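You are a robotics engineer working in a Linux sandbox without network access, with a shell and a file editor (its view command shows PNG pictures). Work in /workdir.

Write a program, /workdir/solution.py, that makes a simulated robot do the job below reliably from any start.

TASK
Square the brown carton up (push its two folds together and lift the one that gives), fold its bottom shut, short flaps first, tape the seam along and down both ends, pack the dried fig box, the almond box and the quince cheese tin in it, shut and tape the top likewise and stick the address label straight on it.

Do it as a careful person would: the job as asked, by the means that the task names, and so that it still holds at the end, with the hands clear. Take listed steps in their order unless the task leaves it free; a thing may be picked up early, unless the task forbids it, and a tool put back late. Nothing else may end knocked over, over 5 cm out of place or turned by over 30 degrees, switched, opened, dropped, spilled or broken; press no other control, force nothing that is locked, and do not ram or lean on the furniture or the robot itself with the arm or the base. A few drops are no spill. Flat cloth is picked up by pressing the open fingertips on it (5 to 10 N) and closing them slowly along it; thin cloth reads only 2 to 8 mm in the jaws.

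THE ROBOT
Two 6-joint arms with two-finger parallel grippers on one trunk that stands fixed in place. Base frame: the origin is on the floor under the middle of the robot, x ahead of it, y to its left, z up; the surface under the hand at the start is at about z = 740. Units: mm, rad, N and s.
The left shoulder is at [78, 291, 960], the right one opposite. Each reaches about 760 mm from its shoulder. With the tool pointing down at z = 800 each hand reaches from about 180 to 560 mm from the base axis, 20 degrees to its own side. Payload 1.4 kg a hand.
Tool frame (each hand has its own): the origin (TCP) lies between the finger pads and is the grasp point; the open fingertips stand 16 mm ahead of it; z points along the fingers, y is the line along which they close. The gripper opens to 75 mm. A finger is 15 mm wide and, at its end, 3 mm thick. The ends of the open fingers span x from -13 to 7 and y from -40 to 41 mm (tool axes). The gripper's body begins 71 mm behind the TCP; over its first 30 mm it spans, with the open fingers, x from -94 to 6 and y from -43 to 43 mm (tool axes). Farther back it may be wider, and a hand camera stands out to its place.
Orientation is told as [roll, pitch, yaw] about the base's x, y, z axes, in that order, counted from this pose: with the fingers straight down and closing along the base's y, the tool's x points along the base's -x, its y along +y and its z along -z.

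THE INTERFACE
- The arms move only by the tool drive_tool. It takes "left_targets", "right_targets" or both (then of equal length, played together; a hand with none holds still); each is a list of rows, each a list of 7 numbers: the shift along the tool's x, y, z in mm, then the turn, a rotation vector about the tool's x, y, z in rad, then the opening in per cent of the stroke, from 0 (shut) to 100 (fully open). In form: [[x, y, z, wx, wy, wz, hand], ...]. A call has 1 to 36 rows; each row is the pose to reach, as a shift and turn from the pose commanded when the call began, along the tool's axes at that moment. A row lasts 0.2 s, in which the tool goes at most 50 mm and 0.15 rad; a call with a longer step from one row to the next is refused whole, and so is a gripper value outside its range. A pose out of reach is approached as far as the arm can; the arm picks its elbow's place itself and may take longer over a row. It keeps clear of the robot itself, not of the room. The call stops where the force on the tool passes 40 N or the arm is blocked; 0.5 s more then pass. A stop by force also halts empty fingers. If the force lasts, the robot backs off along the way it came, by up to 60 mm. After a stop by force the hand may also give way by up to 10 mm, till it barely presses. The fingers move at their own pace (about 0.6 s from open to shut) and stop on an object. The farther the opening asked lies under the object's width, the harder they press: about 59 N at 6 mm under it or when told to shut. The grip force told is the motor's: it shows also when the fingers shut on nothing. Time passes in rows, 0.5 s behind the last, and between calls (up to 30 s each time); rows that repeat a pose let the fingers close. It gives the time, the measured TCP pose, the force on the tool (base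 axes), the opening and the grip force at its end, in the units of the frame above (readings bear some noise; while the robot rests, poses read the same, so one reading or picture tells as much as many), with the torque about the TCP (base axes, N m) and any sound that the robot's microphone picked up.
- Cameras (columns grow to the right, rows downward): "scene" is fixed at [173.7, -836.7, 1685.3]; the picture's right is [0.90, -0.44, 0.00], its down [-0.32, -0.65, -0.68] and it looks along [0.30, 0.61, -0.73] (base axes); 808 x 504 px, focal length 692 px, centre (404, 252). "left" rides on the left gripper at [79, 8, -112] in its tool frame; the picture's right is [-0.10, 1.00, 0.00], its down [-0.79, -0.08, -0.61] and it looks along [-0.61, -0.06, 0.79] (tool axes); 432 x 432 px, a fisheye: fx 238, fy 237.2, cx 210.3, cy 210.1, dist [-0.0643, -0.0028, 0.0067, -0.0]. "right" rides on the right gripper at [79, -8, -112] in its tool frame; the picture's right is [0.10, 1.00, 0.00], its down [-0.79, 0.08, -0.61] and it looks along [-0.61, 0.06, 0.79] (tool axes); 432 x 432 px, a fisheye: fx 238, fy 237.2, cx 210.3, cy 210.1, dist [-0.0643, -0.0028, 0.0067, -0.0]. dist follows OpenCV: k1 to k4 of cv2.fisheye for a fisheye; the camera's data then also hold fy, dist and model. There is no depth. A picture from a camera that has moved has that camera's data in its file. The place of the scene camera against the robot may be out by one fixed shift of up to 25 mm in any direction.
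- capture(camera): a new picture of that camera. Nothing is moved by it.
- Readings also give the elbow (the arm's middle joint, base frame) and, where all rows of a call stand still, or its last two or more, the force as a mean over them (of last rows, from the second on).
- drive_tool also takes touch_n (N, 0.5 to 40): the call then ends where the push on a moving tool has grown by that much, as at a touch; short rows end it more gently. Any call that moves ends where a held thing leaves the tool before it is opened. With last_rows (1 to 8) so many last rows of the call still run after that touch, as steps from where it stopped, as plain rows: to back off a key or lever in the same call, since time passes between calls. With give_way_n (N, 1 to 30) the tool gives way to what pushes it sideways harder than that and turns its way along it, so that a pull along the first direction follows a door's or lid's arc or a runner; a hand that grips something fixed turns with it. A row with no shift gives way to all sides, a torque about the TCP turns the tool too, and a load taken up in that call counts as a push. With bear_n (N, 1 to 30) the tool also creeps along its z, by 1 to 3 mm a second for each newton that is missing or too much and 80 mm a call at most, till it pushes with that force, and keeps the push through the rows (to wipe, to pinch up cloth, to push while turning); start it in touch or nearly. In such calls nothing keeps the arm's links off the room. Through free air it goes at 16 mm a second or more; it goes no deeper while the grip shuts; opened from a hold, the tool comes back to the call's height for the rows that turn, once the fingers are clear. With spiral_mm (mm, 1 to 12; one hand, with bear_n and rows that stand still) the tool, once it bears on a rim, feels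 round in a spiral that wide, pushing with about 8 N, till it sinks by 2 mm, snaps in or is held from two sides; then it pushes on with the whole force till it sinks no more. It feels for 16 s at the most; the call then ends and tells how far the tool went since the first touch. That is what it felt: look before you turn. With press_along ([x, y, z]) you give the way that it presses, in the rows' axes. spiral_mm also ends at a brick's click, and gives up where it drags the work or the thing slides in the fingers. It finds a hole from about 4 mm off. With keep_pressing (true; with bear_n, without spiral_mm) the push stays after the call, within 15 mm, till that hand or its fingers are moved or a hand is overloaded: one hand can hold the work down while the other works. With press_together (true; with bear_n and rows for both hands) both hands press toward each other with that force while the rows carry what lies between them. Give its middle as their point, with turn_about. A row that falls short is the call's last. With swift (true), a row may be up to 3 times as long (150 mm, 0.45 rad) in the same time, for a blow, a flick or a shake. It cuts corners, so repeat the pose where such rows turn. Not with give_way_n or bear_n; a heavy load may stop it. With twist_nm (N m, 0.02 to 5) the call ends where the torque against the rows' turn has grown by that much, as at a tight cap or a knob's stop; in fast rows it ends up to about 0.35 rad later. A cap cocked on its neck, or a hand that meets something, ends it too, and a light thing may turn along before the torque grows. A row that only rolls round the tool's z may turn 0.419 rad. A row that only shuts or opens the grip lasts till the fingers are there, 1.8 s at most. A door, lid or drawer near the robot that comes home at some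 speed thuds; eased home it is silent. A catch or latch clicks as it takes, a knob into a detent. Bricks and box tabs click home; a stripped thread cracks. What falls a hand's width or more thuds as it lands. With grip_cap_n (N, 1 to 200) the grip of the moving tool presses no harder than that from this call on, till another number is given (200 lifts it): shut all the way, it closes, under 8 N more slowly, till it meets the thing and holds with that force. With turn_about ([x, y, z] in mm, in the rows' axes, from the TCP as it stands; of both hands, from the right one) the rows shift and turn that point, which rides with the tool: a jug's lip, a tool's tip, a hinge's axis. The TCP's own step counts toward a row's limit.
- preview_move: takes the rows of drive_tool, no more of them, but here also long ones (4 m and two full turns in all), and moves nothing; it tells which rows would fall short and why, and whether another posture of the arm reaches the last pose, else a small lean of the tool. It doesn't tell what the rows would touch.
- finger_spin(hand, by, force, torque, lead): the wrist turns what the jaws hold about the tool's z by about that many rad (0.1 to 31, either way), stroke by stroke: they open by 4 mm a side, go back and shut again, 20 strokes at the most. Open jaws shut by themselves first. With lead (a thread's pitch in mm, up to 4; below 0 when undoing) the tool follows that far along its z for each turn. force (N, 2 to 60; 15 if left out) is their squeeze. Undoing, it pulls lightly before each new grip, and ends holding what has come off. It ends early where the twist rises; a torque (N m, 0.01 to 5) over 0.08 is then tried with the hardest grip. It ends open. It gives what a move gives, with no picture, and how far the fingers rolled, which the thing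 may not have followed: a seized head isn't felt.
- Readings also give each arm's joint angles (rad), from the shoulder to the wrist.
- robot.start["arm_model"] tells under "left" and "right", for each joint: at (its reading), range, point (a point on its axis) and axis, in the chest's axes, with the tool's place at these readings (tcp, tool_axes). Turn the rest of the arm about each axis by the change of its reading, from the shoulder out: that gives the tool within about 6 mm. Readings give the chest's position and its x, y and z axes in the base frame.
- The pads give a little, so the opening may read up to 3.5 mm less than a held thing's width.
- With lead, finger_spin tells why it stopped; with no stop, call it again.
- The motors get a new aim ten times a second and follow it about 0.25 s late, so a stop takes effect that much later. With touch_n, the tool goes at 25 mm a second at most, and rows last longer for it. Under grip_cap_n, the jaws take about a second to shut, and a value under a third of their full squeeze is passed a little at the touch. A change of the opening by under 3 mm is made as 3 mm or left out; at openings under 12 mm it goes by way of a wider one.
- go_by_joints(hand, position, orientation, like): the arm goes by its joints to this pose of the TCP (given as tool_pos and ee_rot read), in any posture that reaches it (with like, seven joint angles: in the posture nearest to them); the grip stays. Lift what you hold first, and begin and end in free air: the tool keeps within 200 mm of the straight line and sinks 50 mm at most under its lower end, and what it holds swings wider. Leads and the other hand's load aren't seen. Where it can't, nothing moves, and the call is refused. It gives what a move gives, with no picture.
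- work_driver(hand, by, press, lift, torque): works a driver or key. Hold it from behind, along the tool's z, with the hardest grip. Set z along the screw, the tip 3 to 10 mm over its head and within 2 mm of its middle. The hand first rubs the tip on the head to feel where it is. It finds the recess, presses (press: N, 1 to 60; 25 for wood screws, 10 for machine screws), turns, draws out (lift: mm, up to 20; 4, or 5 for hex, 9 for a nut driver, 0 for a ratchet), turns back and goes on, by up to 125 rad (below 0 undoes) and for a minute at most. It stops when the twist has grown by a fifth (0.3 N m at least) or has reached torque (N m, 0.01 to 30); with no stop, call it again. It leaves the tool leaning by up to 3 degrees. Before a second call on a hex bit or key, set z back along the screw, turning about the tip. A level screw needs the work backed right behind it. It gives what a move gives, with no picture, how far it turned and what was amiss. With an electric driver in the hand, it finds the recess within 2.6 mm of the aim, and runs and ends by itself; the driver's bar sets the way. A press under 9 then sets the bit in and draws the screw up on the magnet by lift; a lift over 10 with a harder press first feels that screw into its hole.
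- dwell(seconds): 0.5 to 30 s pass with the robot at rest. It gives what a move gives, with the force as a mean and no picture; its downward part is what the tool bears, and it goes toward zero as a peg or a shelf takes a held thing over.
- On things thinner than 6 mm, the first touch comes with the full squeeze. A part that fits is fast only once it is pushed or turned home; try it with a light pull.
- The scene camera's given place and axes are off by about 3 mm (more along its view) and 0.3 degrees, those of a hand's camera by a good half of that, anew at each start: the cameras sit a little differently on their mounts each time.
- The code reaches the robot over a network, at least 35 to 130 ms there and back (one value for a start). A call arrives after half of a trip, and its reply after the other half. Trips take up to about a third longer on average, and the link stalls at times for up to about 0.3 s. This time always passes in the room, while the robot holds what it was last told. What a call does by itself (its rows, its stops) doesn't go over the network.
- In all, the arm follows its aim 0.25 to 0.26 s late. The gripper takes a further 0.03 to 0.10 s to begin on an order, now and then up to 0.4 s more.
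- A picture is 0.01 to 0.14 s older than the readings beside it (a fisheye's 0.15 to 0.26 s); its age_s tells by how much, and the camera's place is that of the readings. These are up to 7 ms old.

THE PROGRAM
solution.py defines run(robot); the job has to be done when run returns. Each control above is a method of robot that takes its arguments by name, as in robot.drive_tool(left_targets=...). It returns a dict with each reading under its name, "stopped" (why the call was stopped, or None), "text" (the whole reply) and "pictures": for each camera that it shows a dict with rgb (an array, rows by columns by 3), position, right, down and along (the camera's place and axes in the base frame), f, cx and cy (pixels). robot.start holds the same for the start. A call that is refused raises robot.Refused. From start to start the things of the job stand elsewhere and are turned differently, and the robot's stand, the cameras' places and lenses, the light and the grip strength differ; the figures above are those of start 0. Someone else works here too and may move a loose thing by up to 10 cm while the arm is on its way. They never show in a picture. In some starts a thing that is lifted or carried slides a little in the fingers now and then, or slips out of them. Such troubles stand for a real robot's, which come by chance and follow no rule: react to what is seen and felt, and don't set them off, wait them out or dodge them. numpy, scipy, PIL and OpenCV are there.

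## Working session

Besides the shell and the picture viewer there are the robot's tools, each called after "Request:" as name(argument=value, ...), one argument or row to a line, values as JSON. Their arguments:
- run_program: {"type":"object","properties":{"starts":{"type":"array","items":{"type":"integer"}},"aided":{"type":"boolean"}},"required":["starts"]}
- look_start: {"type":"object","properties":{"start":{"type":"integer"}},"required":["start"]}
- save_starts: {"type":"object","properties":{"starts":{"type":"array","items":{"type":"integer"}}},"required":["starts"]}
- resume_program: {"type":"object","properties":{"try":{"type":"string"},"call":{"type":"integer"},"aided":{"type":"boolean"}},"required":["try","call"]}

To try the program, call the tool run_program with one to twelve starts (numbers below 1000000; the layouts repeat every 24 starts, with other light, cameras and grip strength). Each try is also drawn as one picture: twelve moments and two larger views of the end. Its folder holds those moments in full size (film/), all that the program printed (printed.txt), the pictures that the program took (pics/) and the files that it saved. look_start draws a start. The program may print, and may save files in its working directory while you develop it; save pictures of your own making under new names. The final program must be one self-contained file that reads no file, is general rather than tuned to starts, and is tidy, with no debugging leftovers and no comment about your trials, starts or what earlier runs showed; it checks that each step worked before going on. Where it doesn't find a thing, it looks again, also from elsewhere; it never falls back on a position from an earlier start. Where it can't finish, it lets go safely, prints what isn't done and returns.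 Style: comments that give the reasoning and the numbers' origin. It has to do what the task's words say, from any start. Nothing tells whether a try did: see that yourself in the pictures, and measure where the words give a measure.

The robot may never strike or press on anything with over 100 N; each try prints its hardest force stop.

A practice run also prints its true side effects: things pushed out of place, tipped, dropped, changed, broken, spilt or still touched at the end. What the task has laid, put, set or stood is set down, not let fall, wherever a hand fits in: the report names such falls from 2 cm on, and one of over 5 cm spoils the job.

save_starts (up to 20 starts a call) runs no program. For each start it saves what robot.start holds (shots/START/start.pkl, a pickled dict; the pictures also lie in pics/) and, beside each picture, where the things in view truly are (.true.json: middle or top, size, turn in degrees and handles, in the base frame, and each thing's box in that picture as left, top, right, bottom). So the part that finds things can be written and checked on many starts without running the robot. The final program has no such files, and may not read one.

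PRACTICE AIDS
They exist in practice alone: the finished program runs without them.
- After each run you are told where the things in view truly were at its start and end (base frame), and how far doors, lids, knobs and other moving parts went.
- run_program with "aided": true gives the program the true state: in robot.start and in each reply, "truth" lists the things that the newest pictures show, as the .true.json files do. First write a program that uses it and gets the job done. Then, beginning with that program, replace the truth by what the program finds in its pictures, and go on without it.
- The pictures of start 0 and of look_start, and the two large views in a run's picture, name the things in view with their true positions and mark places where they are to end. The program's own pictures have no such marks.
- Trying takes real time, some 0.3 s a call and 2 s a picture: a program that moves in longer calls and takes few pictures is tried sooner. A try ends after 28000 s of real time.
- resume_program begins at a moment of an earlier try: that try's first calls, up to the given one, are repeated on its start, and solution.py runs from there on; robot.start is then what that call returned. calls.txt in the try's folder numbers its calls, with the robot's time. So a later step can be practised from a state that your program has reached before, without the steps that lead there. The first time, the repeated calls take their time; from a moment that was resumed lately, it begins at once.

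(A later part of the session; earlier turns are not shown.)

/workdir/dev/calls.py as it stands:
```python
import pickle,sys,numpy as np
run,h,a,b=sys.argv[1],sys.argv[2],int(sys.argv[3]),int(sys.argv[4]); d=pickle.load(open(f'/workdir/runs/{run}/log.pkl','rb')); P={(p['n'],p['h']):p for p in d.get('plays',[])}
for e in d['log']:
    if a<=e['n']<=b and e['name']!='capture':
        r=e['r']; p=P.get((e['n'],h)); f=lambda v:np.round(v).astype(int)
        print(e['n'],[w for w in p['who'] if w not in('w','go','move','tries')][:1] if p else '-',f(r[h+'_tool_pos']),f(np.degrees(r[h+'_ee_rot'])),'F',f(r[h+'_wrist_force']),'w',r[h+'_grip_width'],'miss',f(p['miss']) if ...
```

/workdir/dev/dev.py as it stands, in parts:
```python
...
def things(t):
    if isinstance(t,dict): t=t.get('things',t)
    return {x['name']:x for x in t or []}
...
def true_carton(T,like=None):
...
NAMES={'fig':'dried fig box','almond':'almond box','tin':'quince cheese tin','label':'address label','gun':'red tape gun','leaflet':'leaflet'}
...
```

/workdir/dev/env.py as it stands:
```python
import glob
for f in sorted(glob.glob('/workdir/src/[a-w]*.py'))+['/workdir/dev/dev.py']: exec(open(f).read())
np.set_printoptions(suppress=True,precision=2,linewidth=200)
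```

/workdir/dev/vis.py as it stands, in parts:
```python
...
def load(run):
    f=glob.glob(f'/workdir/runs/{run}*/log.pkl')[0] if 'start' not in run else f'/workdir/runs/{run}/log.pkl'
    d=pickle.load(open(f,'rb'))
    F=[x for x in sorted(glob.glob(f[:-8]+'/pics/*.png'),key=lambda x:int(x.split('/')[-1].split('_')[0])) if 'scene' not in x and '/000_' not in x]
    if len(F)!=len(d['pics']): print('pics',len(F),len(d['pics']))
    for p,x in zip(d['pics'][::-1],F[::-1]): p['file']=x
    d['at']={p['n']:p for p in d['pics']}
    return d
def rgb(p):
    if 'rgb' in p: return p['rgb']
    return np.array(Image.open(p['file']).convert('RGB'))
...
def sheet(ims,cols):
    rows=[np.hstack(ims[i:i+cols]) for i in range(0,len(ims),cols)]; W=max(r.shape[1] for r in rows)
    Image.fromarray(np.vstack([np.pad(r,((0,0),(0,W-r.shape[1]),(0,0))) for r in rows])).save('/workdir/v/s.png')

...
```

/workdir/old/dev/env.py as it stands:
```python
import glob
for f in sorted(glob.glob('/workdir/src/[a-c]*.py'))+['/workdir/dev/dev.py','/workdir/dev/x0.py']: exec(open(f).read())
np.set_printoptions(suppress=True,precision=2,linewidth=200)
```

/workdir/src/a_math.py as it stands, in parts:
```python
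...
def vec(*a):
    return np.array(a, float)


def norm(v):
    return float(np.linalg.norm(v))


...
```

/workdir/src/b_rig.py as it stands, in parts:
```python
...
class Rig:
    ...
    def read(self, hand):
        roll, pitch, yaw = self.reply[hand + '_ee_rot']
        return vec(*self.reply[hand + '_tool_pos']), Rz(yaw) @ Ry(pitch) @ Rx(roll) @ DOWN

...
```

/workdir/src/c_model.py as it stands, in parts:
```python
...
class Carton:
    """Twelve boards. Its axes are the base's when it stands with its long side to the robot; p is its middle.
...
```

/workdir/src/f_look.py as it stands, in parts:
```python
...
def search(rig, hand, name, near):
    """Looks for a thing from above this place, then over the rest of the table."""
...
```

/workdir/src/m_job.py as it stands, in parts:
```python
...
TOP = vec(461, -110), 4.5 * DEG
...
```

View /workdir/v/s.png

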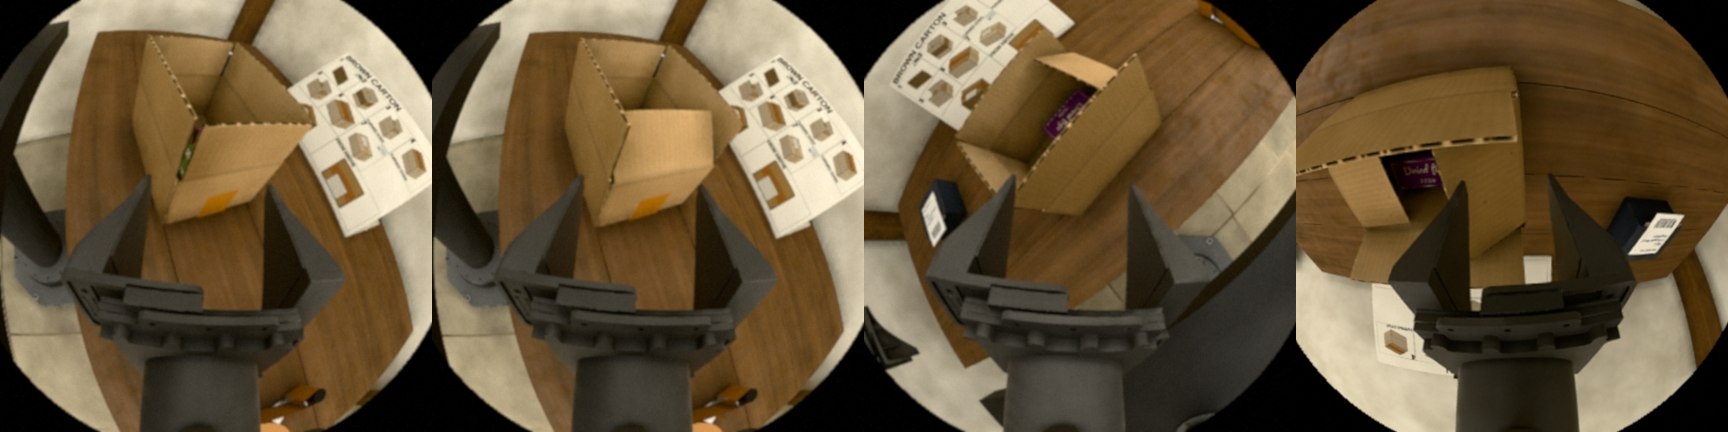

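```bash
cd /workdir && export OMP_NUM_THREADS=1 && python3 dev/calls.py 080_start11 right 468 484; dev/L 080_start12 '^pack tin' | head -14; cat > /tmp/a.py <<'E'
exec(open('/workdir/dev/vis.py').read())
ims=[]
for s in (11,12,15,16):
    d=load(f'080_start{s}'); M={m[0]:m[1] for m in d['marks']}
    P=[p for p in d['pics'] if M['almond']<p['n']<=M['packed']+40]
    for p in P:
        t=things(p['truth']).get(NAMES['tin']); c=true_carton(things(p['truth']),Carton(**p['prior']))
        if t: print(s,p['n'],p['cam'],t['centre'],t['tilt'],t['yaw'],c and np.round((vec(*t['centre'])-c.p)@c.R),p['arm']['holding'],p['arm']['holding'] and np.round(p['arm']['grip'][0],1))
    ims+=[rgb(p) for p in P if p['arm']['holding']=='tin'][:1]
sheet(ims,4)
E
python3 /tmp/a.py
```

```text
469 ['take'] [ 312 -410  787] [ 0 20 36] F [0 0 2] w 74.4 miss [-3 -1  1] 
470 - [ 312 -411  785] [ 0 20 36] F [-3  1  1] w 51.0 miss  
471 ['take'] [ 313 -410  828] [ 0 20 36] F [ 0  0 -3] w 51.0 miss [-2 -1  1] 
472 - [ 472 -105  992] [ 18  10 -63] F [0 0 0] w 51.0 miss  
473 ['travel'] [459 -83 989] [  7  17 -83] F [2 1 0] w 51.0 miss [-1  2 -2] 
474 ['settle'] [458 -83 989] [  7  17 -84] F [-3 -1 -2] w 51.0 miss [-2  1 -2] 
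477 ['pack'] [453 -86 878] [  4  17 -84] F [1 0 0] w 51.0 miss [ 1 -1  2] 
478 ['pack'] [443 -86 838] [  1  17 -85] F [ 0 -1  1] w 51.0 miss [2 0 2] 
479 ['settle'] [442 -85 836] [  1  17 -85] F [1 0 1] w 51.0 miss [1 0 0] 
480 ['pack'] [442 -77 812] [  1  20 -85] F [ 0 -1  5] w 51.0 miss [ 1  9 14] 
481 ['pack'] [440 -82 799] [  0  18 -85] F [0 0 2] w 58.9 miss [-2  3  1] 
482 ['pack'] [464 -89 961] [  6  17 -84] F [ 1 -1 -2] w 59.0 miss [ 0 -2 -6] 
483 ['travel'] [ 385 -292  927] [ 23  65 -89] F [1 0 1] w 75.0 miss [ 1  0 -5] 
484 - [ 385 -292  927] [ 23  65 -89] F [0 0 1] w 75.0 miss  
pack tin ([461 -110] 4d) t=1020 #456
 shift_open ([461 -110] 4d) t=1020 #456
 [#460 l] c=[427 19 795] yaw -14.2 skew 90 UP n0 l-0 f2 r-2 m111 s0.73 | err [3 -3 -3] [0.2 0. -0.4] sk0 0 -0 1 -2
 [#470 l] c=[461 -108 798] yaw 5.5 skew 90 UP n2 l-1 f2 r-4 m180 s0.74 | err [3 -3 1] [-0.6 -0.4 -0.4] sk-0 1 -1 2 -4
 set_aside tin .. t=1053 #470
 take right tin ([-4 0 22] R) t=1053 #470
 [#474] tin@[287 -461]-65 err [-2.7 0.8 -0. ] -0.0
 [#481 r] c=[465 -106 798] yaw 5.7 skew 90 UP n1 l-1 f2 r-4 m100 s0.75 | err [6 -1 0] [-0. -0.1 -0.2] sk0 0 -1 1 -4
 [#490 r] c=[460 -106 794] yaw 4.9 skew 91 UP n1 l2 f2 r-1 m236 s0.78 | err [2 -1 -3] [-0.2 0.3 -0.9] sk1 1 2 2 -1
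== mark packed call 490 t=1092 cpu 55
crease right right t=1092 #490
 [#494 r] c=[461 -106 797] yaw 4.8 skew 91 UP n1 l3 f2 r-1 m163 s0.79 | err [4 -1 0] [0. 0.4 -1.1] sk1 1 3 1 -1
 [#507 r] c=[459 -105 795] yaw 5.0 skew 91 UP n1 l4 f2 r47 m248 s0.79 | err [1 0 -3] [0. 0.4 -0.9] sk1 1 4 1 2
 [#512 r] c=[460 -104 797] yaw 4.8 skew 91 UP n1 l1 f2 r46 m234 s0.80 | err [2 1 0] [0.5 0.5 -1.1] sk1 0 1 1 0
11 454 left [314.0, -410.0, 762.0] 0 39.0 [  -3. -442.  -36.] None None
11 464 left [314.0, -410.0, 762.0] 0 39.0 [-170. -288.  -37.] None None
11 468 right [314.0, -410.0, 762.0] 0 39.0 [-170. -288.  -36.] None None
11 475 right [459.0, -83.0, 971.0] 8 -82.0 [  1.  25. 173.] tin [-4.   0.  21.5]
11 476 right [459.0, -83.0, 971.0] 8 -82.0 [  1.  25. 173.] tin [-4.   0.  21.5]
11 485 right [447.0, -49.0, 773.0] 88 -15.0 [ -7.  60. -25.] None None
11 488 right [447.0, -49.0, 773.0] 88 -15.0 [ -7.  60. -25.] None None
11 500 right [447.0, -49.0, 773.0] 88 -16.0 [ -6.  60. -25.] None None
11 505 right [447.0, -49.0, 773.0] 88 -16.0 [ -7.  60. -25.] None None
11 509 right [447.0, -49.0, 773.0] 88 -16.0 [ -7.  60. -24.] None None
11 519 right [447.0, -46.0, 773.0] 88 -16.0 [ -7.  61. -24.] None None
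11 524 right [447.0, -46.0, 773.0] 88 -16.0 [ -7.  61. -24.] None None
12 460 left [305.0, -459.0, 762.0] 0 -35.0 [ -15. -502.  -35.] None None
12 470 left [305.0, -459.0, 762.0] 0 -35.0 [-204. -338.  -35.] None None
12 474 right [305.0, -459.0, 762.0] 0 -35.0 [-204. -338.  -35.] None None
12 480 right [472.0, -78.0, 977.0] 8 -55.0 [  2.  24. 180.] tin [-4.   0.  21.5]
12 481 right [472.0, -78.0, 977.0] 8 -55.0 [  2.  24. 180.] tin [-4.   0.  21.5]
12 490 right [456.0, -68.0, 773.0] 87 -3.0 [-13.  36. -25.] None None
12 494 right [456.0, -68.0, 773.0] 87 -3.0 [-13.  35. -24.] None None
12 507 right [456.0, -68.0, 773.0] 87 -3.0 [-13.  35. -25.] None None
12 512 right [456.0, -68.0, 773.0] 87 -3.0 [-13.  35. -25.] None None
12 516 right [456.0, -68.0, 773.0] 87 -3.0 [-13.  35. -24.] None None
12 526 right [455.0, -67.0, 772.0] 86 -3.0 [-14.  35. -25.] None None
15 490 left [382.0, -410.0, 762.0] 0 42.0 [  69. -434.  -35.] None None
15 500 left [382.0, -410.0, 762.0] 0 42.0 [ -98. -300.  -36.] None None
15 504 right [382.0, -410.0, 762.0] 0 42.0 [ -98. -300.  -36.] None None
15 510 right [452.0, -83.0, 972.0] 8 -56.0 [  2.  19. 175.] tin [-4.   0.  21.5]
15 511 right [452.0, -83.0, 972.0] 8 -56.0 [  2.  19. 175.] tin [-4.   0.  21.5]
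15 520 right [431.0, -80.0, 769.0] 8 -61.0 [-15.  23. -29.] None None
15 524 right [431.0, -80.0, 769.0] 8 -61.0 [-15.  23. -28.] None None
15 537 right [431.0, -80.0, 768.0] 7 -61.0 [-15.  23. -30.] None None
15 542 right [431.0, -80.0, 768.0] 7 -61.0 [-15.  23. -30.] None None
15 546 right [431.0, -80.0, 768.0] 7 -61.0 [-15.  23. -29.] None None
15 556 right [431.0, -79.0, 768.0] 7 -60.0 [-15.  22. -29.] None None
16 469 left [284.0, -409.0, 762.0] 0 25.0 [ -20. -453.  -36.] None None
16 479 left [284.0, -409.0, 762.0] 0 25.0 [-199. -286.  -37.] None None
16 483 right [284.0, -409.0, 762.0] 0 25.0 [-199. -286.  -37.] None None
16 489 right [455.0, -78.0, 975.0] 8 -33.0 [  0.  28. 177.] tin [-4.   0.  21.5]
16 490 right [455.0, -78.0, 975.0] 8 -33.0 [  0.  28. 177.] tin [-4.   0.  21.5]
16 499 right [437.0, -84.0, 769.0] 5 -33.0 [-16.  23. -29.] None None
16 502 right [437.0, -84.0, 769.0] 5 -33.0 [-16.  23. -29.] None None
16 514 right [437.0, -84.0, 769.0] 6 -33.0 [-16.  23. -29.] None None
16 519 right [437.0, -84.0, 769.0] 6 -33.0 [-16.  23. -29.] None None
16 523 right [437.0, -84.0, 769.0] 6 -33.0 [-16.  23. -28.] None None
16 531 right [436.0, -82.0, 768.0] 7 -33.0 [-16.  22. -29.] None None
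16 536 right [436.0, -82.0, 768.0] 7 -33.0 [-16.  22. -29.] None None
```

View /workdir/v/s.png

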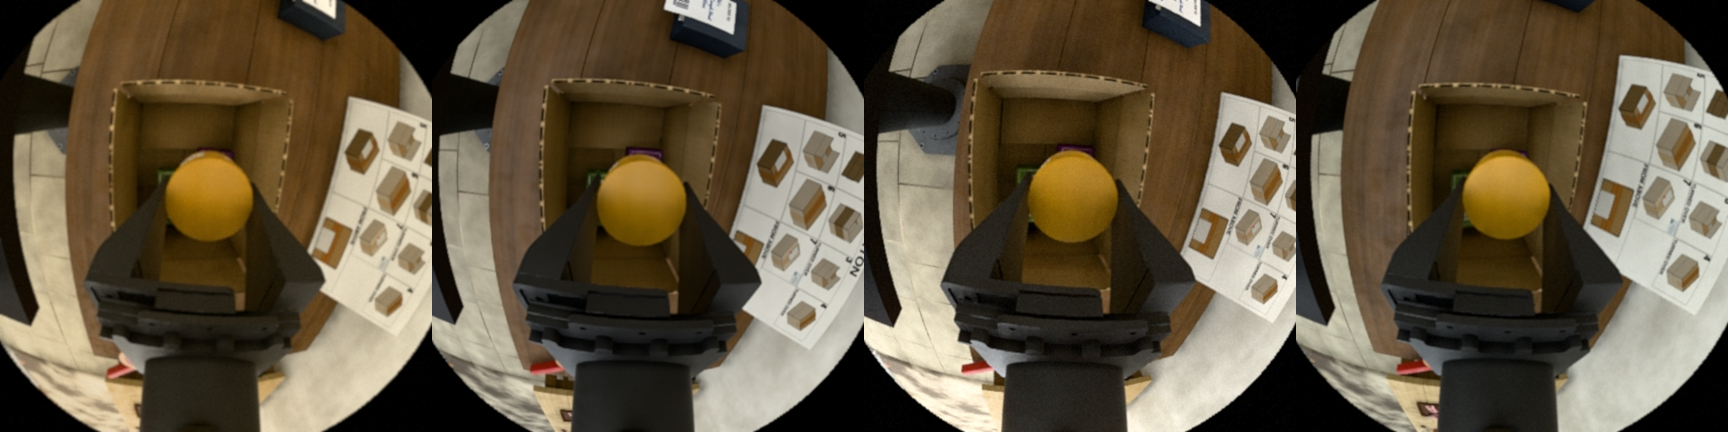

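```bash
cd /workdir && export OMP_NUM_THREADS=1 && python3 dev/calls.py 080_start13 right 100 133; grep -n "choose" runs/080_start13/log.txt | sed -n 1,30p | cut -c1-150; grep gauge runs/080_start13/log.txt; cat > /tmp/a.py <<'E'
exec(open('/workdir/dev/vis.py').read())
d=load('080_start13')
sheet([rgb(d['at'][n]) for n in (113,116,123,126)],4)
E
python3 /tmp/a.py
```

```text
100 - [ 317 -333  993] [-2 -2 -1] F [0 0 0] w 74.6 miss  
101 - [ 317 -333  993] [-2 -2 -1] F [ 0  0 -1] w 74.6 miss  
102 ['travel'] [421 -90 833] [  2  -2 -64] F [-6 -3  1] w 74.6 miss [0 0 1] 
103 ['settle'] [422 -89 832] [  2  -2 -65] F [-4 -2  1] w 74.6 miss [1 1 0] 
105 ['drag'] [421 -89 780] [  1  -2 -65] F [0 0 2] w 74.6 miss [-1 -1 -1] 
106 ['drag'] [420 -90 768] [  1  -2 -65] F [ 2  0 12] w 74.6 miss [-2 -2 -1] 
107 - [ 443 -210  768] [-2  2 29] F [0 5 9] w 74.6 miss  
108 ['drag'] [ 442 -213  768] [-2  3 33] F [-6  3 10] w 74.4 miss [-15  -7  -2] 
109 ['drag'] [ 456 -210  828] [-3  0 33] F [ 0  1 -2] w 74.6 miss [-1 -4 -4] 
110 - [ 366 -311  842] [ 32  40 -46] F [0 1 0] w 74.6 miss  
111 ['travel'] [ 362 -362  876] [ 25  64 -85] F [0 0 0] w 74.6 miss [-3  2 -3] 
112 - [ 362 -362  876] [ 25  64 -85] F [ 1 -1  0] w 74.6 miss  
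114 ['travel'] [ 418 -209  828] [  1  -2 -95] F [4 0 0] w 74.6 miss [-2 -2 -3] 
115 ['settle'] [ 420 -208  831] [  2  -1 -95] F [3 1 0] w 74.6 miss [0 0 0] 
117 ['drag'] [ 423 -206  784] [  3  -1 -95] F [ 0 -1  2] w 74.6 miss [0 0 3] 
118 ['drag'] [ 420 -208  768] [  2  -2 -95] F [ 0 -1 10] w 74.6 miss [-3 -2 -2] 
119 ['drag'] [ 454 -214  768] [ -1  -4 -56] F [-6 -4  9] w 74.4 miss [ -3 -11  -1] 
120 ['drag'] [ 458 -204  830] [  1  -3 -56] F [ 0  1 -2] w 74.6 miss [ 2 -1 -1] 
121 ['travel'] [ 364 -364  879] [ 27  63 -83] F [1 1 1] w 74.6 miss [-1  0  0] 
122 - [ 364 -364  879] [ 27  63 -83] F [0 1 1] w 74.6 miss  
124 ['travel'] [ 442 -196  830] [  2  -1 -91] F [-3 -1 -2] w 74.6 miss [ 0 -1 -1] 
125 ['settle'] [ 442 -196  830] [  2  -2 -90] F [ 0  0 -2] w 74.6 miss [ 0  0 -1] 
127 ['drag'] [ 446 -194  782] [  2  -2 -91] F [ 3 -1  0] w 74.6 miss [ 0 -1  2] 
128 ['drag'] [ 443 -195  767] [  2  -2 -91] F [ 0  0 11] w 74.6 miss [-3 -2 -2] 
129 ['drag'] [ 453 -215  768] [ -1  -3 -57] F [-6 -2 10] w 74.6 miss [ -4 -10  -1] 
130 ['drag'] [ 458 -211  829] [  0  -3 -57] F [ 0  0 -3] w 74.6 miss [ 0 -6 -2] 
131 ['travel'] [ 363 -364  879] [ 28  63 -82] F [0 1 2] w 74.6 miss [-2  0 -1] 
132 - [ 363 -364  879] [ 28  63 -82] F [0 1 1] w 74.6 miss  
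5:   choose r 1.00 (([-95 -28  -6] R))
6:   choose r 1.00 (gun@[ 418 -586]35)
11:   choose r 1.00 (tin@[ 317 -306]80 ([ 1  0 22] R))
12:   choose r 1.00 (tin@[ 315 -485]204)
17:   choose l 1.00 (almond@[373 360]236)
19:   choose l 1.00 (fig@[456 190]-75 ([-23   0  18] R))
20:   choose l 1.00 (fig@[365 235]168)
24:       choose l 1.00 (0d 0d 0d 1)
28:   choose l -125.00 ([  0 -25   6] -180d 0d)
29:   choose r 1.00 ([  0 -25   6] 30d 0d)
31:   choose r 1.00 (0d 0d 0d 1)
34:   choose l -125.00 ([  0 -25   6] -180d 0d)
35:   choose r 1.00 ([  0 -25   6] -60d 0d)
37:   choose r 1.00 (0d 0d 0d 1)
40:   choose l -125.00 ([  0 -25   6] -180d 0d)
41:   choose r 1.00 ([  0 -25   6] -60d 0d)
43:   choose r 1.00 (0d 0d 0d 1)
46:   choose l 1.00 (40d)
47:   choose r -3.73 (25d 0d)
52:   choose l 0.98 (0d 0d 45d 1)
54:   choose l 1.00 (40d)
55:   choose r -3.54 (25d -20d)
60:   choose l 1.00 (0d 0d 45d 1)
62:   choose l 1.00 (40d)
63:   choose r -3.48 (25d -20d)
68:   choose l 1.00 (0d 0d 45d 1)
70:   choose l 1.00 (40d)
71:   choose r -3.59 (25d -20d)
76:   choose l 1.00 (0d 0d 45d 1)
78:   choose l 1.00 (40d)
   gauge [-5.  2. -0.] carton carton@[441 -95] -94 table x>250 y -720..560 fig@[456 190]-75 almond@[373 360]56 tin@[ 317 -306]0 label@[574 188]-18 gun@[ 489 -450]-14 leaflet@[ 709 -123]-4
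```

View /workdir/v/s.png

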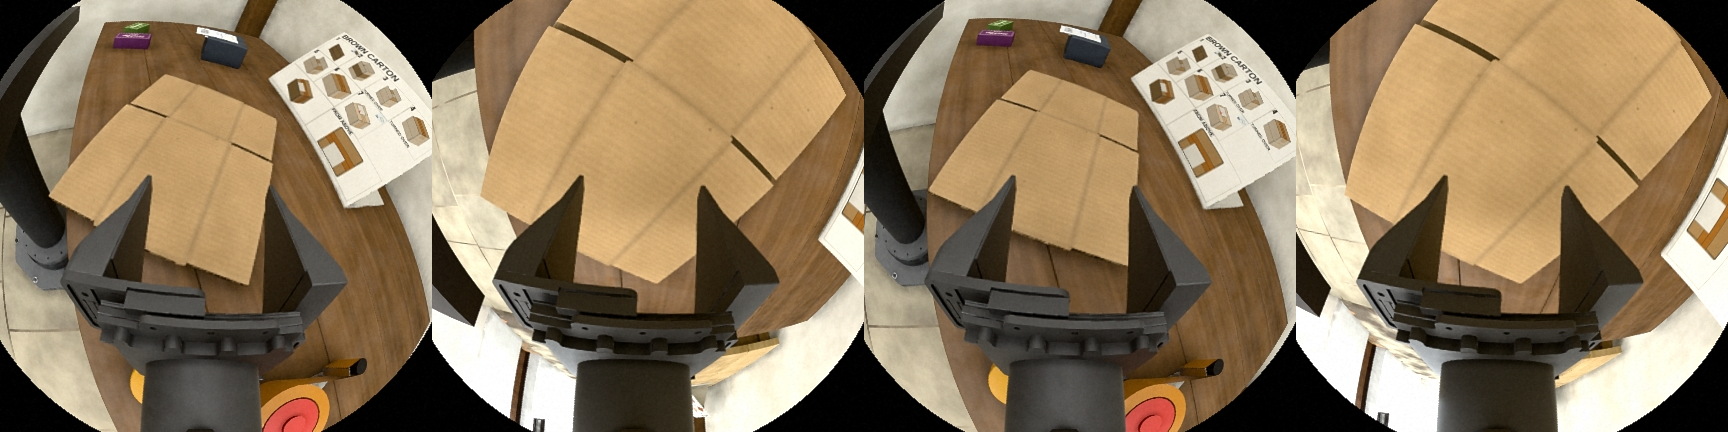

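```bash
cd /workdir && python3 - <<'E'
import glob,re,numpy as np
for f in sorted(glob.glob('runs/0[678]*/log.txt')):
    L=open(f).read().split('\n')
    for i,l in enumerate(L):
        m=re.match(r'\s*drag \(\[\s*(-?\d+)\s+(-?\d+)\] (-?\d+)d',l)
        if m:
            g=np.array(m.groups(),float); S=[];ch=''
            for k in L[i+1:i+12]:
                if re.match(r'\s*(drag|square|take|tape)',k): break
                if 'choose' in k and '([' in k and '-125' not in k: ch+=re.sub(r'\s+',' ',k)[7:]
                c=re.search(r'c=\[\s*(-?\d+)\s+(-?\d+)\s+(\d+)\] yaw (\S+)',k)
                if c: S.append(np.array(c.groups(),float))
            if len(S)>1:
                d=np.linalg.norm(g[:2]-S[0][:2]); w=(g[2]-S[0][3]+180)%360-180
                print(f.split('/')[1],f'd {d:.0f} want {w:.0f} left {(g[2]-S[-1][3]+180)%360-180:.0f} mm/deg {d/abs(w+.01):.1f} z{S[0][2]:.0f}',ch)
E
```

```text
064_start1 d 87 want -10 left 4 mm/deg 8.5 z745  l 1.00 ([-45 -25 6] -60d 24d) r 1.00 ([ 0 -25 6] -60d 0d)
064_start4 d 122 want 15 left 2 mm/deg 8.1 z744  l 0.95 ([-45 -25 6] -60d 24d) r 1.00 ([ 0 -25 6] -60d 0d)
064_start7 d 92 want 6 left -4 mm/deg 16.3 z746  l 0.81 ([-45 -25 6] -60d 24d) r 1.00 ([ 0 -25 6] -60d 0d)
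071_start0 d 47 want -0 left -0 mm/deg 517.0 z747  l 1.00 ([-45 -25 6] -60d 24d) r 1.00 ([ 0 -25 6] -90d 0d)
071_start14 d 56 want -10 left 1 mm/deg 5.7 z747  l 1.00 ([-45 -25 6] -60d 24d) r 1.00 ([ 0 -25 6] -90d 0d)
071_start4 d 123 want 15 left 1 mm/deg 8.3 z744  l 0.92 ([-45 -25 6] -60d 24d) r 1.00 ([ 0 -25 6] -60d 0d)
071_start9 d 25 want 1 left 1 mm/deg 40.3 z746  l 0.78 ([-45 -25 6] -60d 24d) r 1.00 ([ 0 -25 6] -90d 0d)
073_start0 d 46 want -0 left -0 mm/deg 242.4 z746  l 1.00 ([-45 -25 6] -60d 24d) r 1.00 ([ 0 -25 6] -90d 0d)
073_start14 d 55 want -10 left -2 mm/deg 5.7 z746  l 1.00 ([-45 -25 6] -60d 24d) r 1.00 ([ 0 -25 6] -90d 0d)
073_start9 d 25 want 1 left 1 mm/deg 40.3 z746  l 0.78 ([-45 -25 6] -60d 24d) r 1.00 ([ 0 -25 6] -90d 0d)
074_start0 d 47 want -0 left -1 mm/deg 517.0 z746  l 1.00 ([-45 -25 6] -60d 24d) r 1.00 ([ 0 -25 6] -90d 0d)
074_start1 d 88 want -10 left 2 mm/deg 8.4 z745  l 1.00 ([-45 -25 6] -60d 24d) r 1.00 ([ 0 -25 6] -60d 0d)
074_start3 d 19 want 18 left 12 mm/deg 1.1 z745  l 0.21 ([-45 -25 6] -60d 24d) r 1.00 ([ 0 -25 6] -60d 0d)
074_start3 d 13 want 11 left 6 mm/deg 1.2 z745  r 1.00 ([ 0 -25 6] -60d 0d)
074_start3 d 9 want 6 left 6 mm/deg 1.6 z745  l 0.63 ([-45 -25 6] -60d 24d) r 1.00 ([ 0 -25 6] -90d 0d)
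074_start4 d 122 want 15 left 2 mm/deg 8.1 z744  l 0.95 ([-45 -25 6] -60d 24d) r 1.00 ([ 0 -25 6] -60d 0d)
074_start5 d 37 want -32 left -9 mm/deg 1.2 z746  r 1.00 ([-45 -25 6] -90d 0d)
074_start5 d 8 want -10 left -1 mm/deg 0.8 z746  r 1.00 ([ 0 -25 6] -90d 0d)
074_start6 d 40 want -0 left 0 mm/deg 103.1 z745  r 1.00 ([ 0 -25 6] -90d 0d)
074_start7 d 92 want 6 left -1 mm/deg 16.8 z746  l 0.84 ([-45 -25 6] -60d 24d) r 1.00 ([ 0 -25 6] -60d 0d)
080_start10 d 70 want -6 left 3 mm/deg 11.2 z745  r 1.00 ([ 0 -25 6] -90d 0d)
080_start11 d 56 want -7 left 4 mm/deg 7.6 z746  l 1.00 ([-45 -25 6] -60d 24d) r 1.00 ([ 0 -25 6] -60d 0d)
080_start12 d 59 want 0 left -1 mm/deg 5889.8 z745  r 1.00 ([ 0 -25 6] -90d 0d)
080_start13 d 87 want 94 left 34 mm/deg 0.9 z745  r 1.00 ([ 0 -25 6] 30d 0d)
080_start13 d 19 want 34 left 30 mm/deg 0.6 z745  r 1.00 ([ 0 -25 6] -60d 0d)
080_start13 d 8 want 30 left 30 mm/deg 0.3 z745  r 1.00 ([ 0 -25 6] -60d 0d)
080_start15 d 50 want 0 left -0 mm/deg 4964.9 z747  l 0.78 ([-45 -25 6] -60d 24d) r 1.00 ([ 0 -25 6] -90d 0d)
080_start16 d 76 want 21 left 4 mm/deg 3.7 z745  l 1.00 ([-45 -25 6] -60d 24d) r 1.00 ([ 0 -25 6] -30d 0d)
080_start17 d 51 want 19 left 0 mm/deg 2.7 z745  l 1.00 ([-45 -25 6] -60d 24d) r 1.00 ([ 0 -25 6] -60d 0d)
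080_start18 d 104 want -16 left 2 mm/deg 6.6 z747  l 1.00 ([-45 -25 6] -60d 24d) r 1.00 ([ 0 -25 6] -60d 0d)
080_start19 d 70 want 18 left 3 mm/deg 4.0 z746  l 1.00 ([-45 -25 6] -60d 24d) r 1.00 ([ 0 -25 6] -60d 0d)
080_start2 d 49 want -62 left -14 mm/deg 0.8 z747  r 1.00 ([ 0 -25 6] 30d 0d)
080_start2 d 3 want -15 left -6 mm/deg 0.2 z746  r 1.00 ([ 0 -25 6] -60d 0d)
080_start2 d 3 want -8 left -4 mm/deg 0.4 z748  r 1.00 ([ 0 -25 6] -60d 0d)
080_start20 d 174 want 11 left -3 mm/deg 15.6 z746  r 1.00 ([ 0 -25 6] -60d 0d)
080_start8 d 98 want -1 left -1 mm/deg 110.0 z747  l 1.00 ([-45 -25 6] -60d 24d) r 1.00 ([ 0 -25 6] -60d 0d)
```

```bash
cd /workdir && cat > dev/shares.py <<'E'
import glob,re,sys,collections
D=collections.defaultdict(list)
for f in sorted(sum([glob.glob(f'/workdir/runs/{a}*/log.txt') for a in sys.argv[1:]],[])):
    stack={}; top=False
    for l in open(f):
        if l.startswith('== mark over'): top=True
        m=re.match(r'( *)([a-z_]+) (\S*).*t=\d+ #',l)
        if m: stack[len(m.group(1))//2]=m.group(2)+(' '+m.group(3) if m.group(2) in('crease','overbend','bend_long','pack') else '')
        m=re.match(r'( *) choose (.) (\S+) (.*)',l)
        if m:
            d=len(m.group(1))//2; k=stack.get(d-1,'-') if d else '-'
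            if re.match(r'\(-?\d+d -?\d+d -?\d+d [01]',m.group(4)) and k not in('hold_beside',) and not k.startswith('crease'): k='aim'
            D[k+' '+m.group(2)+(' TOP' if top else '')].append(float(m.group(3)))
for k,v in sorted(D.items()):
    v=sorted(x for x in v if x>-100); lo=[x for x in v if x<.7]
    if lo: print(k,len(v),lo[:14])
E
python3 dev/shares.py 080
```

```text
bend_long far l 10 [0.69, 0.69]
hold_beside l 10 [0.58, 0.6, 0.65, 0.65, 0.68]
hold_beside l TOP 10 [0.64, 0.69]
lay_label l TOP 8 [0.64, 0.65, 0.65, 0.68, 0.68]
overbend left l 11 [0.08, 0.3, 0.35, 0.35, 0.36, 0.38, 0.4, 0.49, 0.52, 0.56, 0.63]
overbend right r 11 [0.69]
set_aside l 44 [-2.5, 0.08]
shift_open r 10 [0.29, 0.4, 0.42]
square l 16 [-0.23]
square r 16 [-3.73, -3.6, -3.59, -3.54, -3.48]
tumble l 76 [0.56, 0.6, 0.62]
```

```bash
cd /workdir && export OMP_NUM_THREADS=1; for s in 8 10 12; do echo == $s; grep -B7 -A4 "left flap does not fold" runs/080_start$s/log.txt | sed -E 's/ +/ /g' | cut -c1-150; done; python3 dev/calls.py 080_start8 left 524 536;  python3 dev/calls.py 080_start10 left 192 203; python3 dev/calls.py 080_start12 left 190 201
```

```text
== 8
 choose r 1.00 (0d 0d 45d 1)
 [#524 r] c=[ 461 -101 797] yaw 4.7 skew 93 UP n-1 l0 f1 r93 m238 s0.90 | err [ 3 1 -1] [0.1 0.2 0.3] sk1 0 0 -0 1
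 => right 92 (true 92)
shift_open ([ 461 -110] 4d) 15 t=1171 #524
crease left left t=1171 #524
 choose l 1.00 (14d 0d 1 -25)
 [#529 l] c=[ 460 -104 797] yaw 5.0 skew 93 UP n-1 l-1 f0 r92 m187 s0.80 | err [ 2 -1 0] [-0.2 0.4 0.6] sk0 0 -1 -1 0
 !!RETRY the left flap does not fold
 choose l 1.00 (0d 0d 45d 1)
 [#542 l] c=[ 461 -105 797] yaw 4.9 skew 92 UP n-1 l19 f0 r93 m224 s0.78 | err [ 3 -3 -1] [-0.1 0.1 0.5] sk-0 -0 -35 -1 1
 choose l 1.00 (0d 0d 0d 1)
 [#547 l] c=[ 460 -103 798] yaw 5.2 skew 92 UP n-1 l57 f0 r94 m226 s0.86 | err [ 2 -1 0] [-0.3 -0. 0.8] sk-0 0 3 -1 2
== 10
 choose r 1.00 (0d 0d 45d 1)
 [#191 r] c=[453 -89 871] yaw 5.2 skew 87 UP n0 l1 f-11 r104 m224 s0.81 | err [ 1 -1 -1] [0.3 0.3 0. ] sk0 0 1 -1 -4
 => right 109 (true 109)
shift_open ([452 -94] 5d) 15 t=419 #191
crease left left t=419 #191
 choose l 1.00 (14d -12d 1 0)
 [#196 l] c=[453 -89 870] yaw 4.9 skew 87 UP n0 l-0 f-11 r95 m196 s0.75 | err [ 2 -1 -1] [-0.2 0.1 -0.3] sk-0 1 -0 -1 -14
 !!RETRY the left flap does not fold
 choose l 1.00 (0d 0d 45d 1)
 [#205 l] c=[454 -90 871] yaw 5.0 skew 87 UP n1 l0 f-12 r100 m193 s0.77 | err [ 2 -2 0] [ 0.1 -0.6 0. ] sk-0 1 -1 -2 1
 choose l 1.00 (0d 0d 0d 1)
 [#210 l] c=[453 -88 870] yaw 5.1 skew 87 UP n0 l1 f-14 r98 m210 s0.83 | err [ 2 0 -1] [0. 0.4 0.2] sk-0 0 -0 -4 -1
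== 12
 choose r 1.00 (0d 0d 0d 1)
 [#189 r] c=[461 -82 871] yaw 5.2 skew 87 UP n0 l1 f-8 r105 m229 s0.82 | err [ 3 -1 -1] [ 0.5 0.8 -0.6] sk0 -0 1 -2 2
 => right 104 (true 103)
shift_open ([452 -94] 5d) 15 t=414 #189
crease left left t=414 #189
 choose l 1.00 (14d -18d 1 25)
 [#194 l] c=[461 -83 870] yaw 5.9 skew 87 UP n1 l-0 f-7 r95 m184 s0.73 | err [ 3 -2 -1] [-0.3 0.2 0.1] sk-1 1 -0 -1 -8
 !!RETRY the left flap does not fold
 choose l 1.00 (0d 0d 45d 1)
 [#207 l] c=[460 -85 870] yaw 5.2 skew 87 UP n-0 l18 f-8 r94 m220 s0.75 | err [ 3 -2 -1] [ 0.1 0.1 -0.3] sk-0 -0 -37 -2 1
 choose l 1.00 (0d 0d 0d 1)
 [#212 l] c=[460 -84 872] yaw 5.6 skew 88 UP n1 l57 f-9 r94 m204 s0.81 | err [ 2 -1 1] [-0.3 0.2 0.1] sk0 1 2 -2 1
525 - [315 331 992] [ 0 -4  2] F [ 0 -1 -1] w 75.0 miss  
526 - [315 331 992] [ 0 -4  2] F [0 0 0] w 75.0 miss  
527 ['travel'] [422  -7 960] [  2 -17 -81] F [2 0 0] w 0.0 miss [ 1 -3  4] 
528 ['settle'] [422  -6 958] [  1 -17 -81] F [ 3 -2  2] w 0.0 miss [ 1 -2  2] 
530 ['crease'] [422   0 948] [  1 -16 -81] F [ 1 -2  1] w 0.0 miss [-3  2  1] 
531 ['settle'] [423   0 944] [  1 -16 -81] F [ 5 -5  2] w 0.0 miss [-3  2 -3] 
532 ['crease'] [423   0 943] [  1 -16 -81] F [ 3 -3  4] w 0.0 miss [-3  1  0] 
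533 ['crease'] [422   0 942] [  1 -16 -81] F [ 3 -3 10] w 0.0 miss [-3  1 -1] 
534 ['crease'] [422 -20 940] [  0 -18 -80] F [-1  2  8] w 0.0 miss [-4  1 -1] 
535 ['crease'] [426 -43 929] [  0 -23 -81] F [-7  6  6] w 0.0 miss [-1 -6 -7] 
536 ['crease'] [428 -58 917] [  0 -23 -81] F [-5  3  2] w 0.0 miss [-2 -6 -9] 
192 - [317 334 990] [-1 -2 -1] F [0 0 0] w 74.9 miss  
193 - [317 334 990] [-1 -2 -1] F [ 1 -1  0] w 74.9 miss  
194 ['travel'] [ 436   18 1027] [ 13 -16 -93] F [ 6 -4  4] w 0.0 miss [ 0 -2  0] 
195 ['settle'] [ 436   19 1026] [ 13 -15 -93] F [ 3 -3  3] w 0.0 miss [ 0 -1 -1] 
197 ['crease'] [ 444   24 1016] [ 13 -15 -93] F [ 6 -4  4] w 0.0 miss [ 2  1 -3] 
198 ['settle'] [ 443   24 1017] [ 13 -15 -93] F [ 6 -4  3] w 0.0 miss [ 1  1 -1] 
199 ['crease'] [ 443   24 1016] [ 13 -15 -93] F [ 7 -5  5] w 0.0 miss [0 1 1] 
200 ['crease'] [ 434   29 1001] [ 10 -13 -92] F [0 0 2] w 0.0 miss [-10   7 -14] 
201 ['back_off'] [ 435   88 1016] [ 10 -13 -92] F [ 7 -4  4] w 0.0 miss [ 1  1 -2] 
202 - [402  75 998] [-47  -4  10] F [ 4 -2  1] w 0.0 miss  
203 ['travel'] [ 392   97 1026] [-56  39  36] F [ 2 -1  1] w 74.5 miss [ 0  1 -2] 
190 - [319 340 991] [ 2 -2 -3] F [ 0  0 -1] w 75.1 miss  
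191 - [319 340 991] [ 2 -2 -3] F [1 0 1] w 75.1 miss  
192 ['travel'] [ 478   30 1032] [ 22 -12 -94] F [1 1 0] w 0.0 miss [1 0 2] 
193 ['settle'] [ 478   29 1031] [ 22 -12 -94] F [-7  6 -4] w 0.0 miss [ 1 -1  2] 
195 ['crease'] [ 481   34 1023] [ 21 -12 -95] F [ 8 -7  5] w 0.0 miss [-1  1 -1] 
196 ['settle'] [ 482   35 1022] [ 21 -12 -95] F [ 1 -2  1] w 0.0 miss [ 0  2 -1] 
197 ['crease'] [ 483   34 1020] [ 22 -12 -95] F [ 6 -5  5] w 0.0 miss [1 0 1] 
198 ['crease'] [ 482   34 1018] [ 21 -12 -94] F [0 0 6] w 0.0 miss [-1  0 -2] 
199 ['crease'] [ 481   14 1016] [ 22 -15 -95] F [-2  4  5] w 0.0 miss [ 0  1 -1] 
200 ['crease'] [ 482   -7 1007] [ 22 -18 -96] F [1 1 7] w 0.0 miss [ 0 -4 -3] 
201 ['crease'] [482 -22 996] [ 22 -19 -97] F [-3  3  3] w 0.0 miss [-1 -4 -5] 
```

```bash
cd /workdir && cat dev/hb.py dev/places.py dev/env.py dev/ed.py dev/lay2.py; cat dev/fake.py
```

```text
import sys,glob,pickle,types
exec(''.join(open(f).read() for f in sorted(glob.glob('/workdir/src/[a-w]*.py'))+['/workdir/dev/dev.py']))
np.set_printoptions(precision=0,suppress=True,linewidth=200)
def state(run,mark):
    d=pickle.load(open(run+'/log.pkl','rb')); m=[m for m in d['marks'] if m[0]==mark]
    return m and restore(types.SimpleNamespace(start={}),pickle.loads(m[0][2]))
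nf=2*len(FINGER); names=np.array(['finger']*nf+['plate']*12+['hmotor']*4+['rod']*4+['cam']+['wmotor','wmid']+['fore']*5+['knee','elbow']+['upper']*4+['gun']*30)
if __name__=='__main__':
 for run in sorted(glob.glob('runs/074_start[0167]')):
  for mark in ('bfold','tfold'):
    g=state(run,mark); grip=taping_grip(g)[1][0]; carry(g,'right','gun',grip); g.arm['right'].gap=0; g.arm['left'].spot=TIP_END; g.arm['left'].gap=0
    middle,(along,across,_)=seam(g.carton); ro=Roller(g); L,Rr=g.arm['left'],g.arm['right']
    def way(at,ac,back,aside,roll,height=0.,down=0.): return tip_at(middle+along*at+across*ac+Z*height,rot(vec(aside,back,0)*DEG)@Rz(roll*DEG)@DOWN,TIP_END,0,-down*Z)
    O=np.array([o for o in product((-60,-35,-10,15,40,65),(58,),(-32,-24,-16,-8,0,8,16),(-32,-24,-16,-8,0,10),range(-150,91,30)) if np.hypot(o[2],o[3])<33])
    W=[way(*o,-2,12) for o in O]; ok=np.array([L.reach(w[0],w[1],w[3])>.1 for w in W]); O=O[ok]; W=[w for w,k in zip(W,ok) if k]; q,pu=L.along(W)
    print(run[-6:],mark,g.carton.p[:2],round(g.carton.yaw/DEG))
    for steep in (73,79,85):
        path=ro.ways(*left_wall(steep*DEG),wall=True); r,c=g.judge('right',path,list(g.things.values()),22,False)
        cl=g.clearance('left',q,[],0,path,pu); i=np.argsort(-cl)[:2]; a=L.commanded(q[i[0]],pu[i[0]],0); b=Rr.commanded(*Rr.along(path),0)
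        D=(np.linalg.norm(a[0][None,:,None]-b[0][:,None],axis=-1)-a[1][:,None]-b[1]); k=np.unravel_index(D.argmin(),D.shape)
        print(f'   {steep} reach {r:.2f} stand {c:.0f} |',*[f'{cl[j]:.0f} {O[j]}' for j in i],f'{D.min():.0f}',k[0],names[k[1]],names[k[2]])
# shares of each step's choose at candidate places. usage: places.py shut 'xs' 'ys' 'yaws' [steps]
import sys,pickle,glob,numpy as np
ns={}; exec(''.join(open(f).read() for f in sorted(glob.glob('/workdir/src/[a-w]*.py')))+open('/workdir/dev/dev.py').read(),ns); globals().update(ns)
class R0: start={}
g=restore(R0,pickle.loads(pickle.load(open('/workdir/dev/surveys.pkl','rb'))[6])); g.things={'gun':Thing('gun',vec(500,-650,769),0)}
for h in HANDS: g.arm[h].offset[:]=0; g.arm[h].shift[:]=0
OUT=[]; ch=Rig.choose
class Done(Exception): pass
def choose(s,h,*a,**k):
    r=ch(s,h,*a,**k); OUT.append((r[0],r[1])); return r
def done(*a,**k): raise Done
Rig.choose=choose; Rig.rest=lambda *a:None; Rig.come=done
def share(f,*a):
    OUT.clear()
    for h in HANDS: g.arm[h].aim=(vec(310,330*SIDE[h],985),DOWN)
    try: f(g,*a)
    except Done: pass
    return max(OUT,key=lambda o:o[0])
shut=int(sys.argv[1]); steps=(sys.argv[5] if len(sys.argv)>5 else 'short long tape').split()
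for x,y,yaw in product(*[eval(a) for a in sys.argv[2:5]]):
    c=standing(vec(x,y),yaw*DEG,shut); s=f'{x} {y} {yaw}:'; g.arm['right'].empty()
    if 'short' in steps:
        for w in ('right','left'):
            g.carton=c; s+=f' cr{w[0]} {share(crease,w,w)[0]:.2f}'; g.carton=c.bent(w,48*DEG); s+=f' ob {share(overbend,w,w)[0]:.2f}'; c=c.bent(w,SQUARE)
    c=c.bent('left',SQUARE).bent('right',SQUARE)
    if 'long' in steps:
        g.carton=c; r=share(bend_long,'far'); s+=f' | far {r[0]:.2f} {r[1][-1]/DEG:.0f}'; g.carton=c.bent('far',38*DEG); s+=f" near {share(crease,'right','near')[0]:.2f}"
    if 'tape' in steps:
        g.carton=c.bent('far',38*DEG).bent('near',46*DEG); r=share(hold_shut); s+=f' | shut {r[0]:.2f}'; g.carton=c.sealed()
        sh,(grip,)=taping_grip(g); s+=f' grip {sh:.2f} {np.arcsin(grip[1][0,2])/DEG:.0f}'; carry(g,'right','gun',grip); ro=Roller(g)
        sh,(t,)=ch(g,'right', [((85 - tilt) / 40, tilt * DEG) for tilt in range(70, 86, 3)],lambda tilt: ro.ways(*left_wall(tilt)), [], HANDLE_WIDTH, room=12, other=False)
        s+=f' steep {sh:.2f} {t/DEG:.0f} beside {share(hold_beside,ro.ways(*left_wall(t)))[0]:.2f}'
    print(s,flush=True)
import glob
for f in sorted(glob.glob('/workdir/src/[a-w]*.py'))+['/workdir/dev/dev.py']: exec(open(f).read())
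np.set_printoptions(suppress=True,precision=2,linewidth=200)
def sub(f,a,b):
    f='/workdir/src/'+f+'.py' if '/' not in f else f
    s=open(f).read(); assert s.count(a)==1,(f,a[:60],s.count(a)); open(f,'w').write(s.replace(a,b))
def between(f,a,b,new):
    f='/workdir/src/'+f+'.py' if '/' not in f else f
    s=open(f).read(); assert s.count(a)==1,(f,a,s.count(a)); i=s.index(a); j=s.index(b,i) if b else len(s); open(f,'w').write(s[:i]+new+s[j:])
exec(open('dev/hb.py').read().split("if __name__")[0])
import json
def layout(s):
    T={}
    for f in sorted(glob.glob(f'/workdir/shots/{s}/pics/*.true.json')): T.update(things(json.load(open(f))))
    for f in glob.glob(f'/workdir/runs/05[9]_start{s}/log.pkl')+glob.glob(f'/workdir/runs/06[01]_start{s}/log.pkl')+glob.glob(f'/workdir/runs/07[34]_start{s}/log.pkl'):
        for p in pickle.load(open(f,'rb'))['pics'][:14]: T={**things(p['truth']),**T}
    return T
if __name__=='__main__':
  for s in range(24):
    T=layout(s); c=true_carton(T,lying_flat((0,0),-1.5) if s==13 else None); out=f'{s:2d} c {c.p[:2].round()} {c.yaw/DEG:.0f}'; th={}
    for n in ('label','gun','tin','fig','almond'):
        tp=truepose(T,n)
        if tp is None: out+=f' {n} ?'; continue
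        out+=f' {n[0]} {tp[0][0]:.0f},{tp[0][1]:.0f},{wrap(tp[1],np.pi)/DEG:.0f}'; th[n]=Thing(n,tp[0],wrap(tp[1],2*np.pi if n=='gun' else np.pi))
    for n in GOODS:
        if n in th: out+=' |%s %.0f %s'%(n[0],*min((b.distance(outline([th[n]])).min(),k) for k,b in th.items() if k!=n))
    print(out)
# offline stand-in: follows commands exactly; perception = the model's own state. usage: fake.py [layout ...]
import sys,pickle,glob,json,numpy as np,time
src=open('/workdir/solution.py').read(); ns={}; exec(src,ns); globals().update(ns)
def clear_of(balls, boxes): return min([float((b.distance(balls[0]) - balls[1]).min()) for b in boxes], default=1e3)
def apart(a, b):
    (ca, ra), (cb, rb) = a, b
    d2 = (ca ** 2).sum(-1)[..., :, None] + (cb ** 2).sum(-1)[..., None, :] - 2 * ca @ np.swapaxes(cb, -1, -2)
    return float((np.sqrt(np.maximum(d2, 0)) - ra[:, None] - rb).min())
class Fake:
    Refused=RuntimeError
    def __init__(s,k,st=None):
        s.start=pickle.load(open(f'/workdir/shots/{k}/start.pkl','rb')); s.r={k:v for k,v in s.start.items()}
        if st:
            for h in HANDS: s.put(h,*st['arm'][h]['sent'])
            s.start=dict(s.r)
    def put(s,h,p,R): s.r[h+'_tool_pos']=list(p); s.r[h+'_ee_rot']=list(Rotation.from_matrix(R@DOWN).as_euler('xyz'))
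    def drive_tool(s,**kw):
        for h in HANDS:
            t=kw.get(h+'_targets')
            if t is None: continue
            t=np.array(t); d=np.diff(np.vstack([np.zeros(7),t]),axis=0)
            if np.linalg.norm(d[:,:3],axis=1).max()>50 or np.linalg.norm(d[:,3:6],axis=1).max()>.15: print('TOO LONG ROW',h,np.linalg.norm(d[:,:3],axis=1).max(),np.linalg.norm(d[:,3:6],axis=1).max())
            e=s.r[h+'_ee_rot']; R=Rz(e[2])@Ry(e[1])@Rx(e[0])@DOWN; s.put(h,s.r[h+'_tool_pos']+R@t[-1,:3],R@rot(t[-1,3:6])); n=len(t); s.r[h+'_grip_width']=t[-1,6]*.75
        s.r['time']+=n*.2+.6; s.r['stopped']=None; return dict(s.r)
    def go_by_joints(s,**k): return dict(s.r)
    def dwell(s,seconds): s.r['time']+=seconds; return dict(s.r)
play=ns['Rig'].play
def where():
    f=sys._getframe(2)
    while f.f_code.co_name in('w','go','move','roll','shift','travel','come','settle','grip_flap','leave_flap'): f=f.f_back
    return f'{f.f_code.co_name}:{f.f_lineno}'
def checked(g,rows,**kw):
    q={h:g.arm[h].joints(np.array([r[0] for r in rows[h]]),np.array([r[1] for r in rows[h]])) if h in rows else g.arm[h].joints(*g.arm[h].aim) for h in HANDS}
    b={h:g.arm[h].balls(q[h],rows[h][-1][2] if h in rows else None) for h in HANDS}; ap=apart(b['left'],b['right'])
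    m={h[0]:round(g.arm[h].reach(np.array([r[0] for r in rows[h]]),np.array([r[1] for r in rows[h]]),np.array([r[3] for r in rows[h]])),2) for h in rows}
    held=[a.holding for a in g.arm.values()]
    ob={h[0]:min((round(clear_of(b[h],[t])),k) for k,t in list(g.things.items()) if k not in held and (k!=G.get('taking'))) for h in rows}
    st={h[0]:round(clear_of((b[h][0][...,:-2,:]-g.arm[h].shift,b[h][1][:-2]),[STAND])) for h in rows}
    if ap<24 or min(m.values())<.02 or min(ob.values())[0]<3 or min(st.values())<3: print(f'   !! t={g.reply["time"]:.0f} {where()} apart {ap:.0f} reach {m} obst {ob} stand {st}')
    return play(g,rows,**kw)
ns['Rig'].play=checked; ns['DRY']=True; ns['Rig'].check_grip=lambda *a:None
class _F:
    share=1
    def __init__(s,c): s.carton,s.score=(c.but(skew=87*DEG) if c.skew<SQUARE and c.flaps[UP,'right']>.5 else c),c.skew
ns['Rig'].miss=lambda *a:np.zeros(3)
def _find(g,h,n): G['taking']=n; return g.things[n]
ns.update(snap=lambda *a:None,carton_in=lambda p,c,*a:_F(c),carton_near=lambda p,c,*a:_F(c),find=_find,search=lambda g,h,n,p:g.things[n],measure_grip=lambda *a:None,swing=lambda s,w:s[0][1].flaps[UP,w],refit=lambda p,c:_F(c),taped=lambda g:[g.touched.clear()],show=lambda *a:None)
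ns['label_in']=lambda p,P,R,*a:(P,heading(R[:,0]))
if 'dry_hooks' in ns: ns['dry_hooks']()
np.set_printoptions(suppress=True,precision=2,linewidth=200); ns['hooks'](); G['quiet']='-q' in sys.argv
args=[a for a in sys.argv[1:] if a[0]!='-']
for k in args or [None]:
    st=ns['ST']
    if k: print('=========',k); st=pickle.load(open('/workdir/dev/surveys.pkl','rb'))[int(k)]
    st=pickle.loads(st); t0=time.process_time(); spy=ns['Spy'](Fake(k or 6,st)); G['depth']=0
    try: ns['exp'](ns['restore'](spy,st))
    except GiveUp as e: print('GIVEUP',e)
    print(f'sim {spy.t:.0f} cpu {time.process_time()-t0:.0f}')
```

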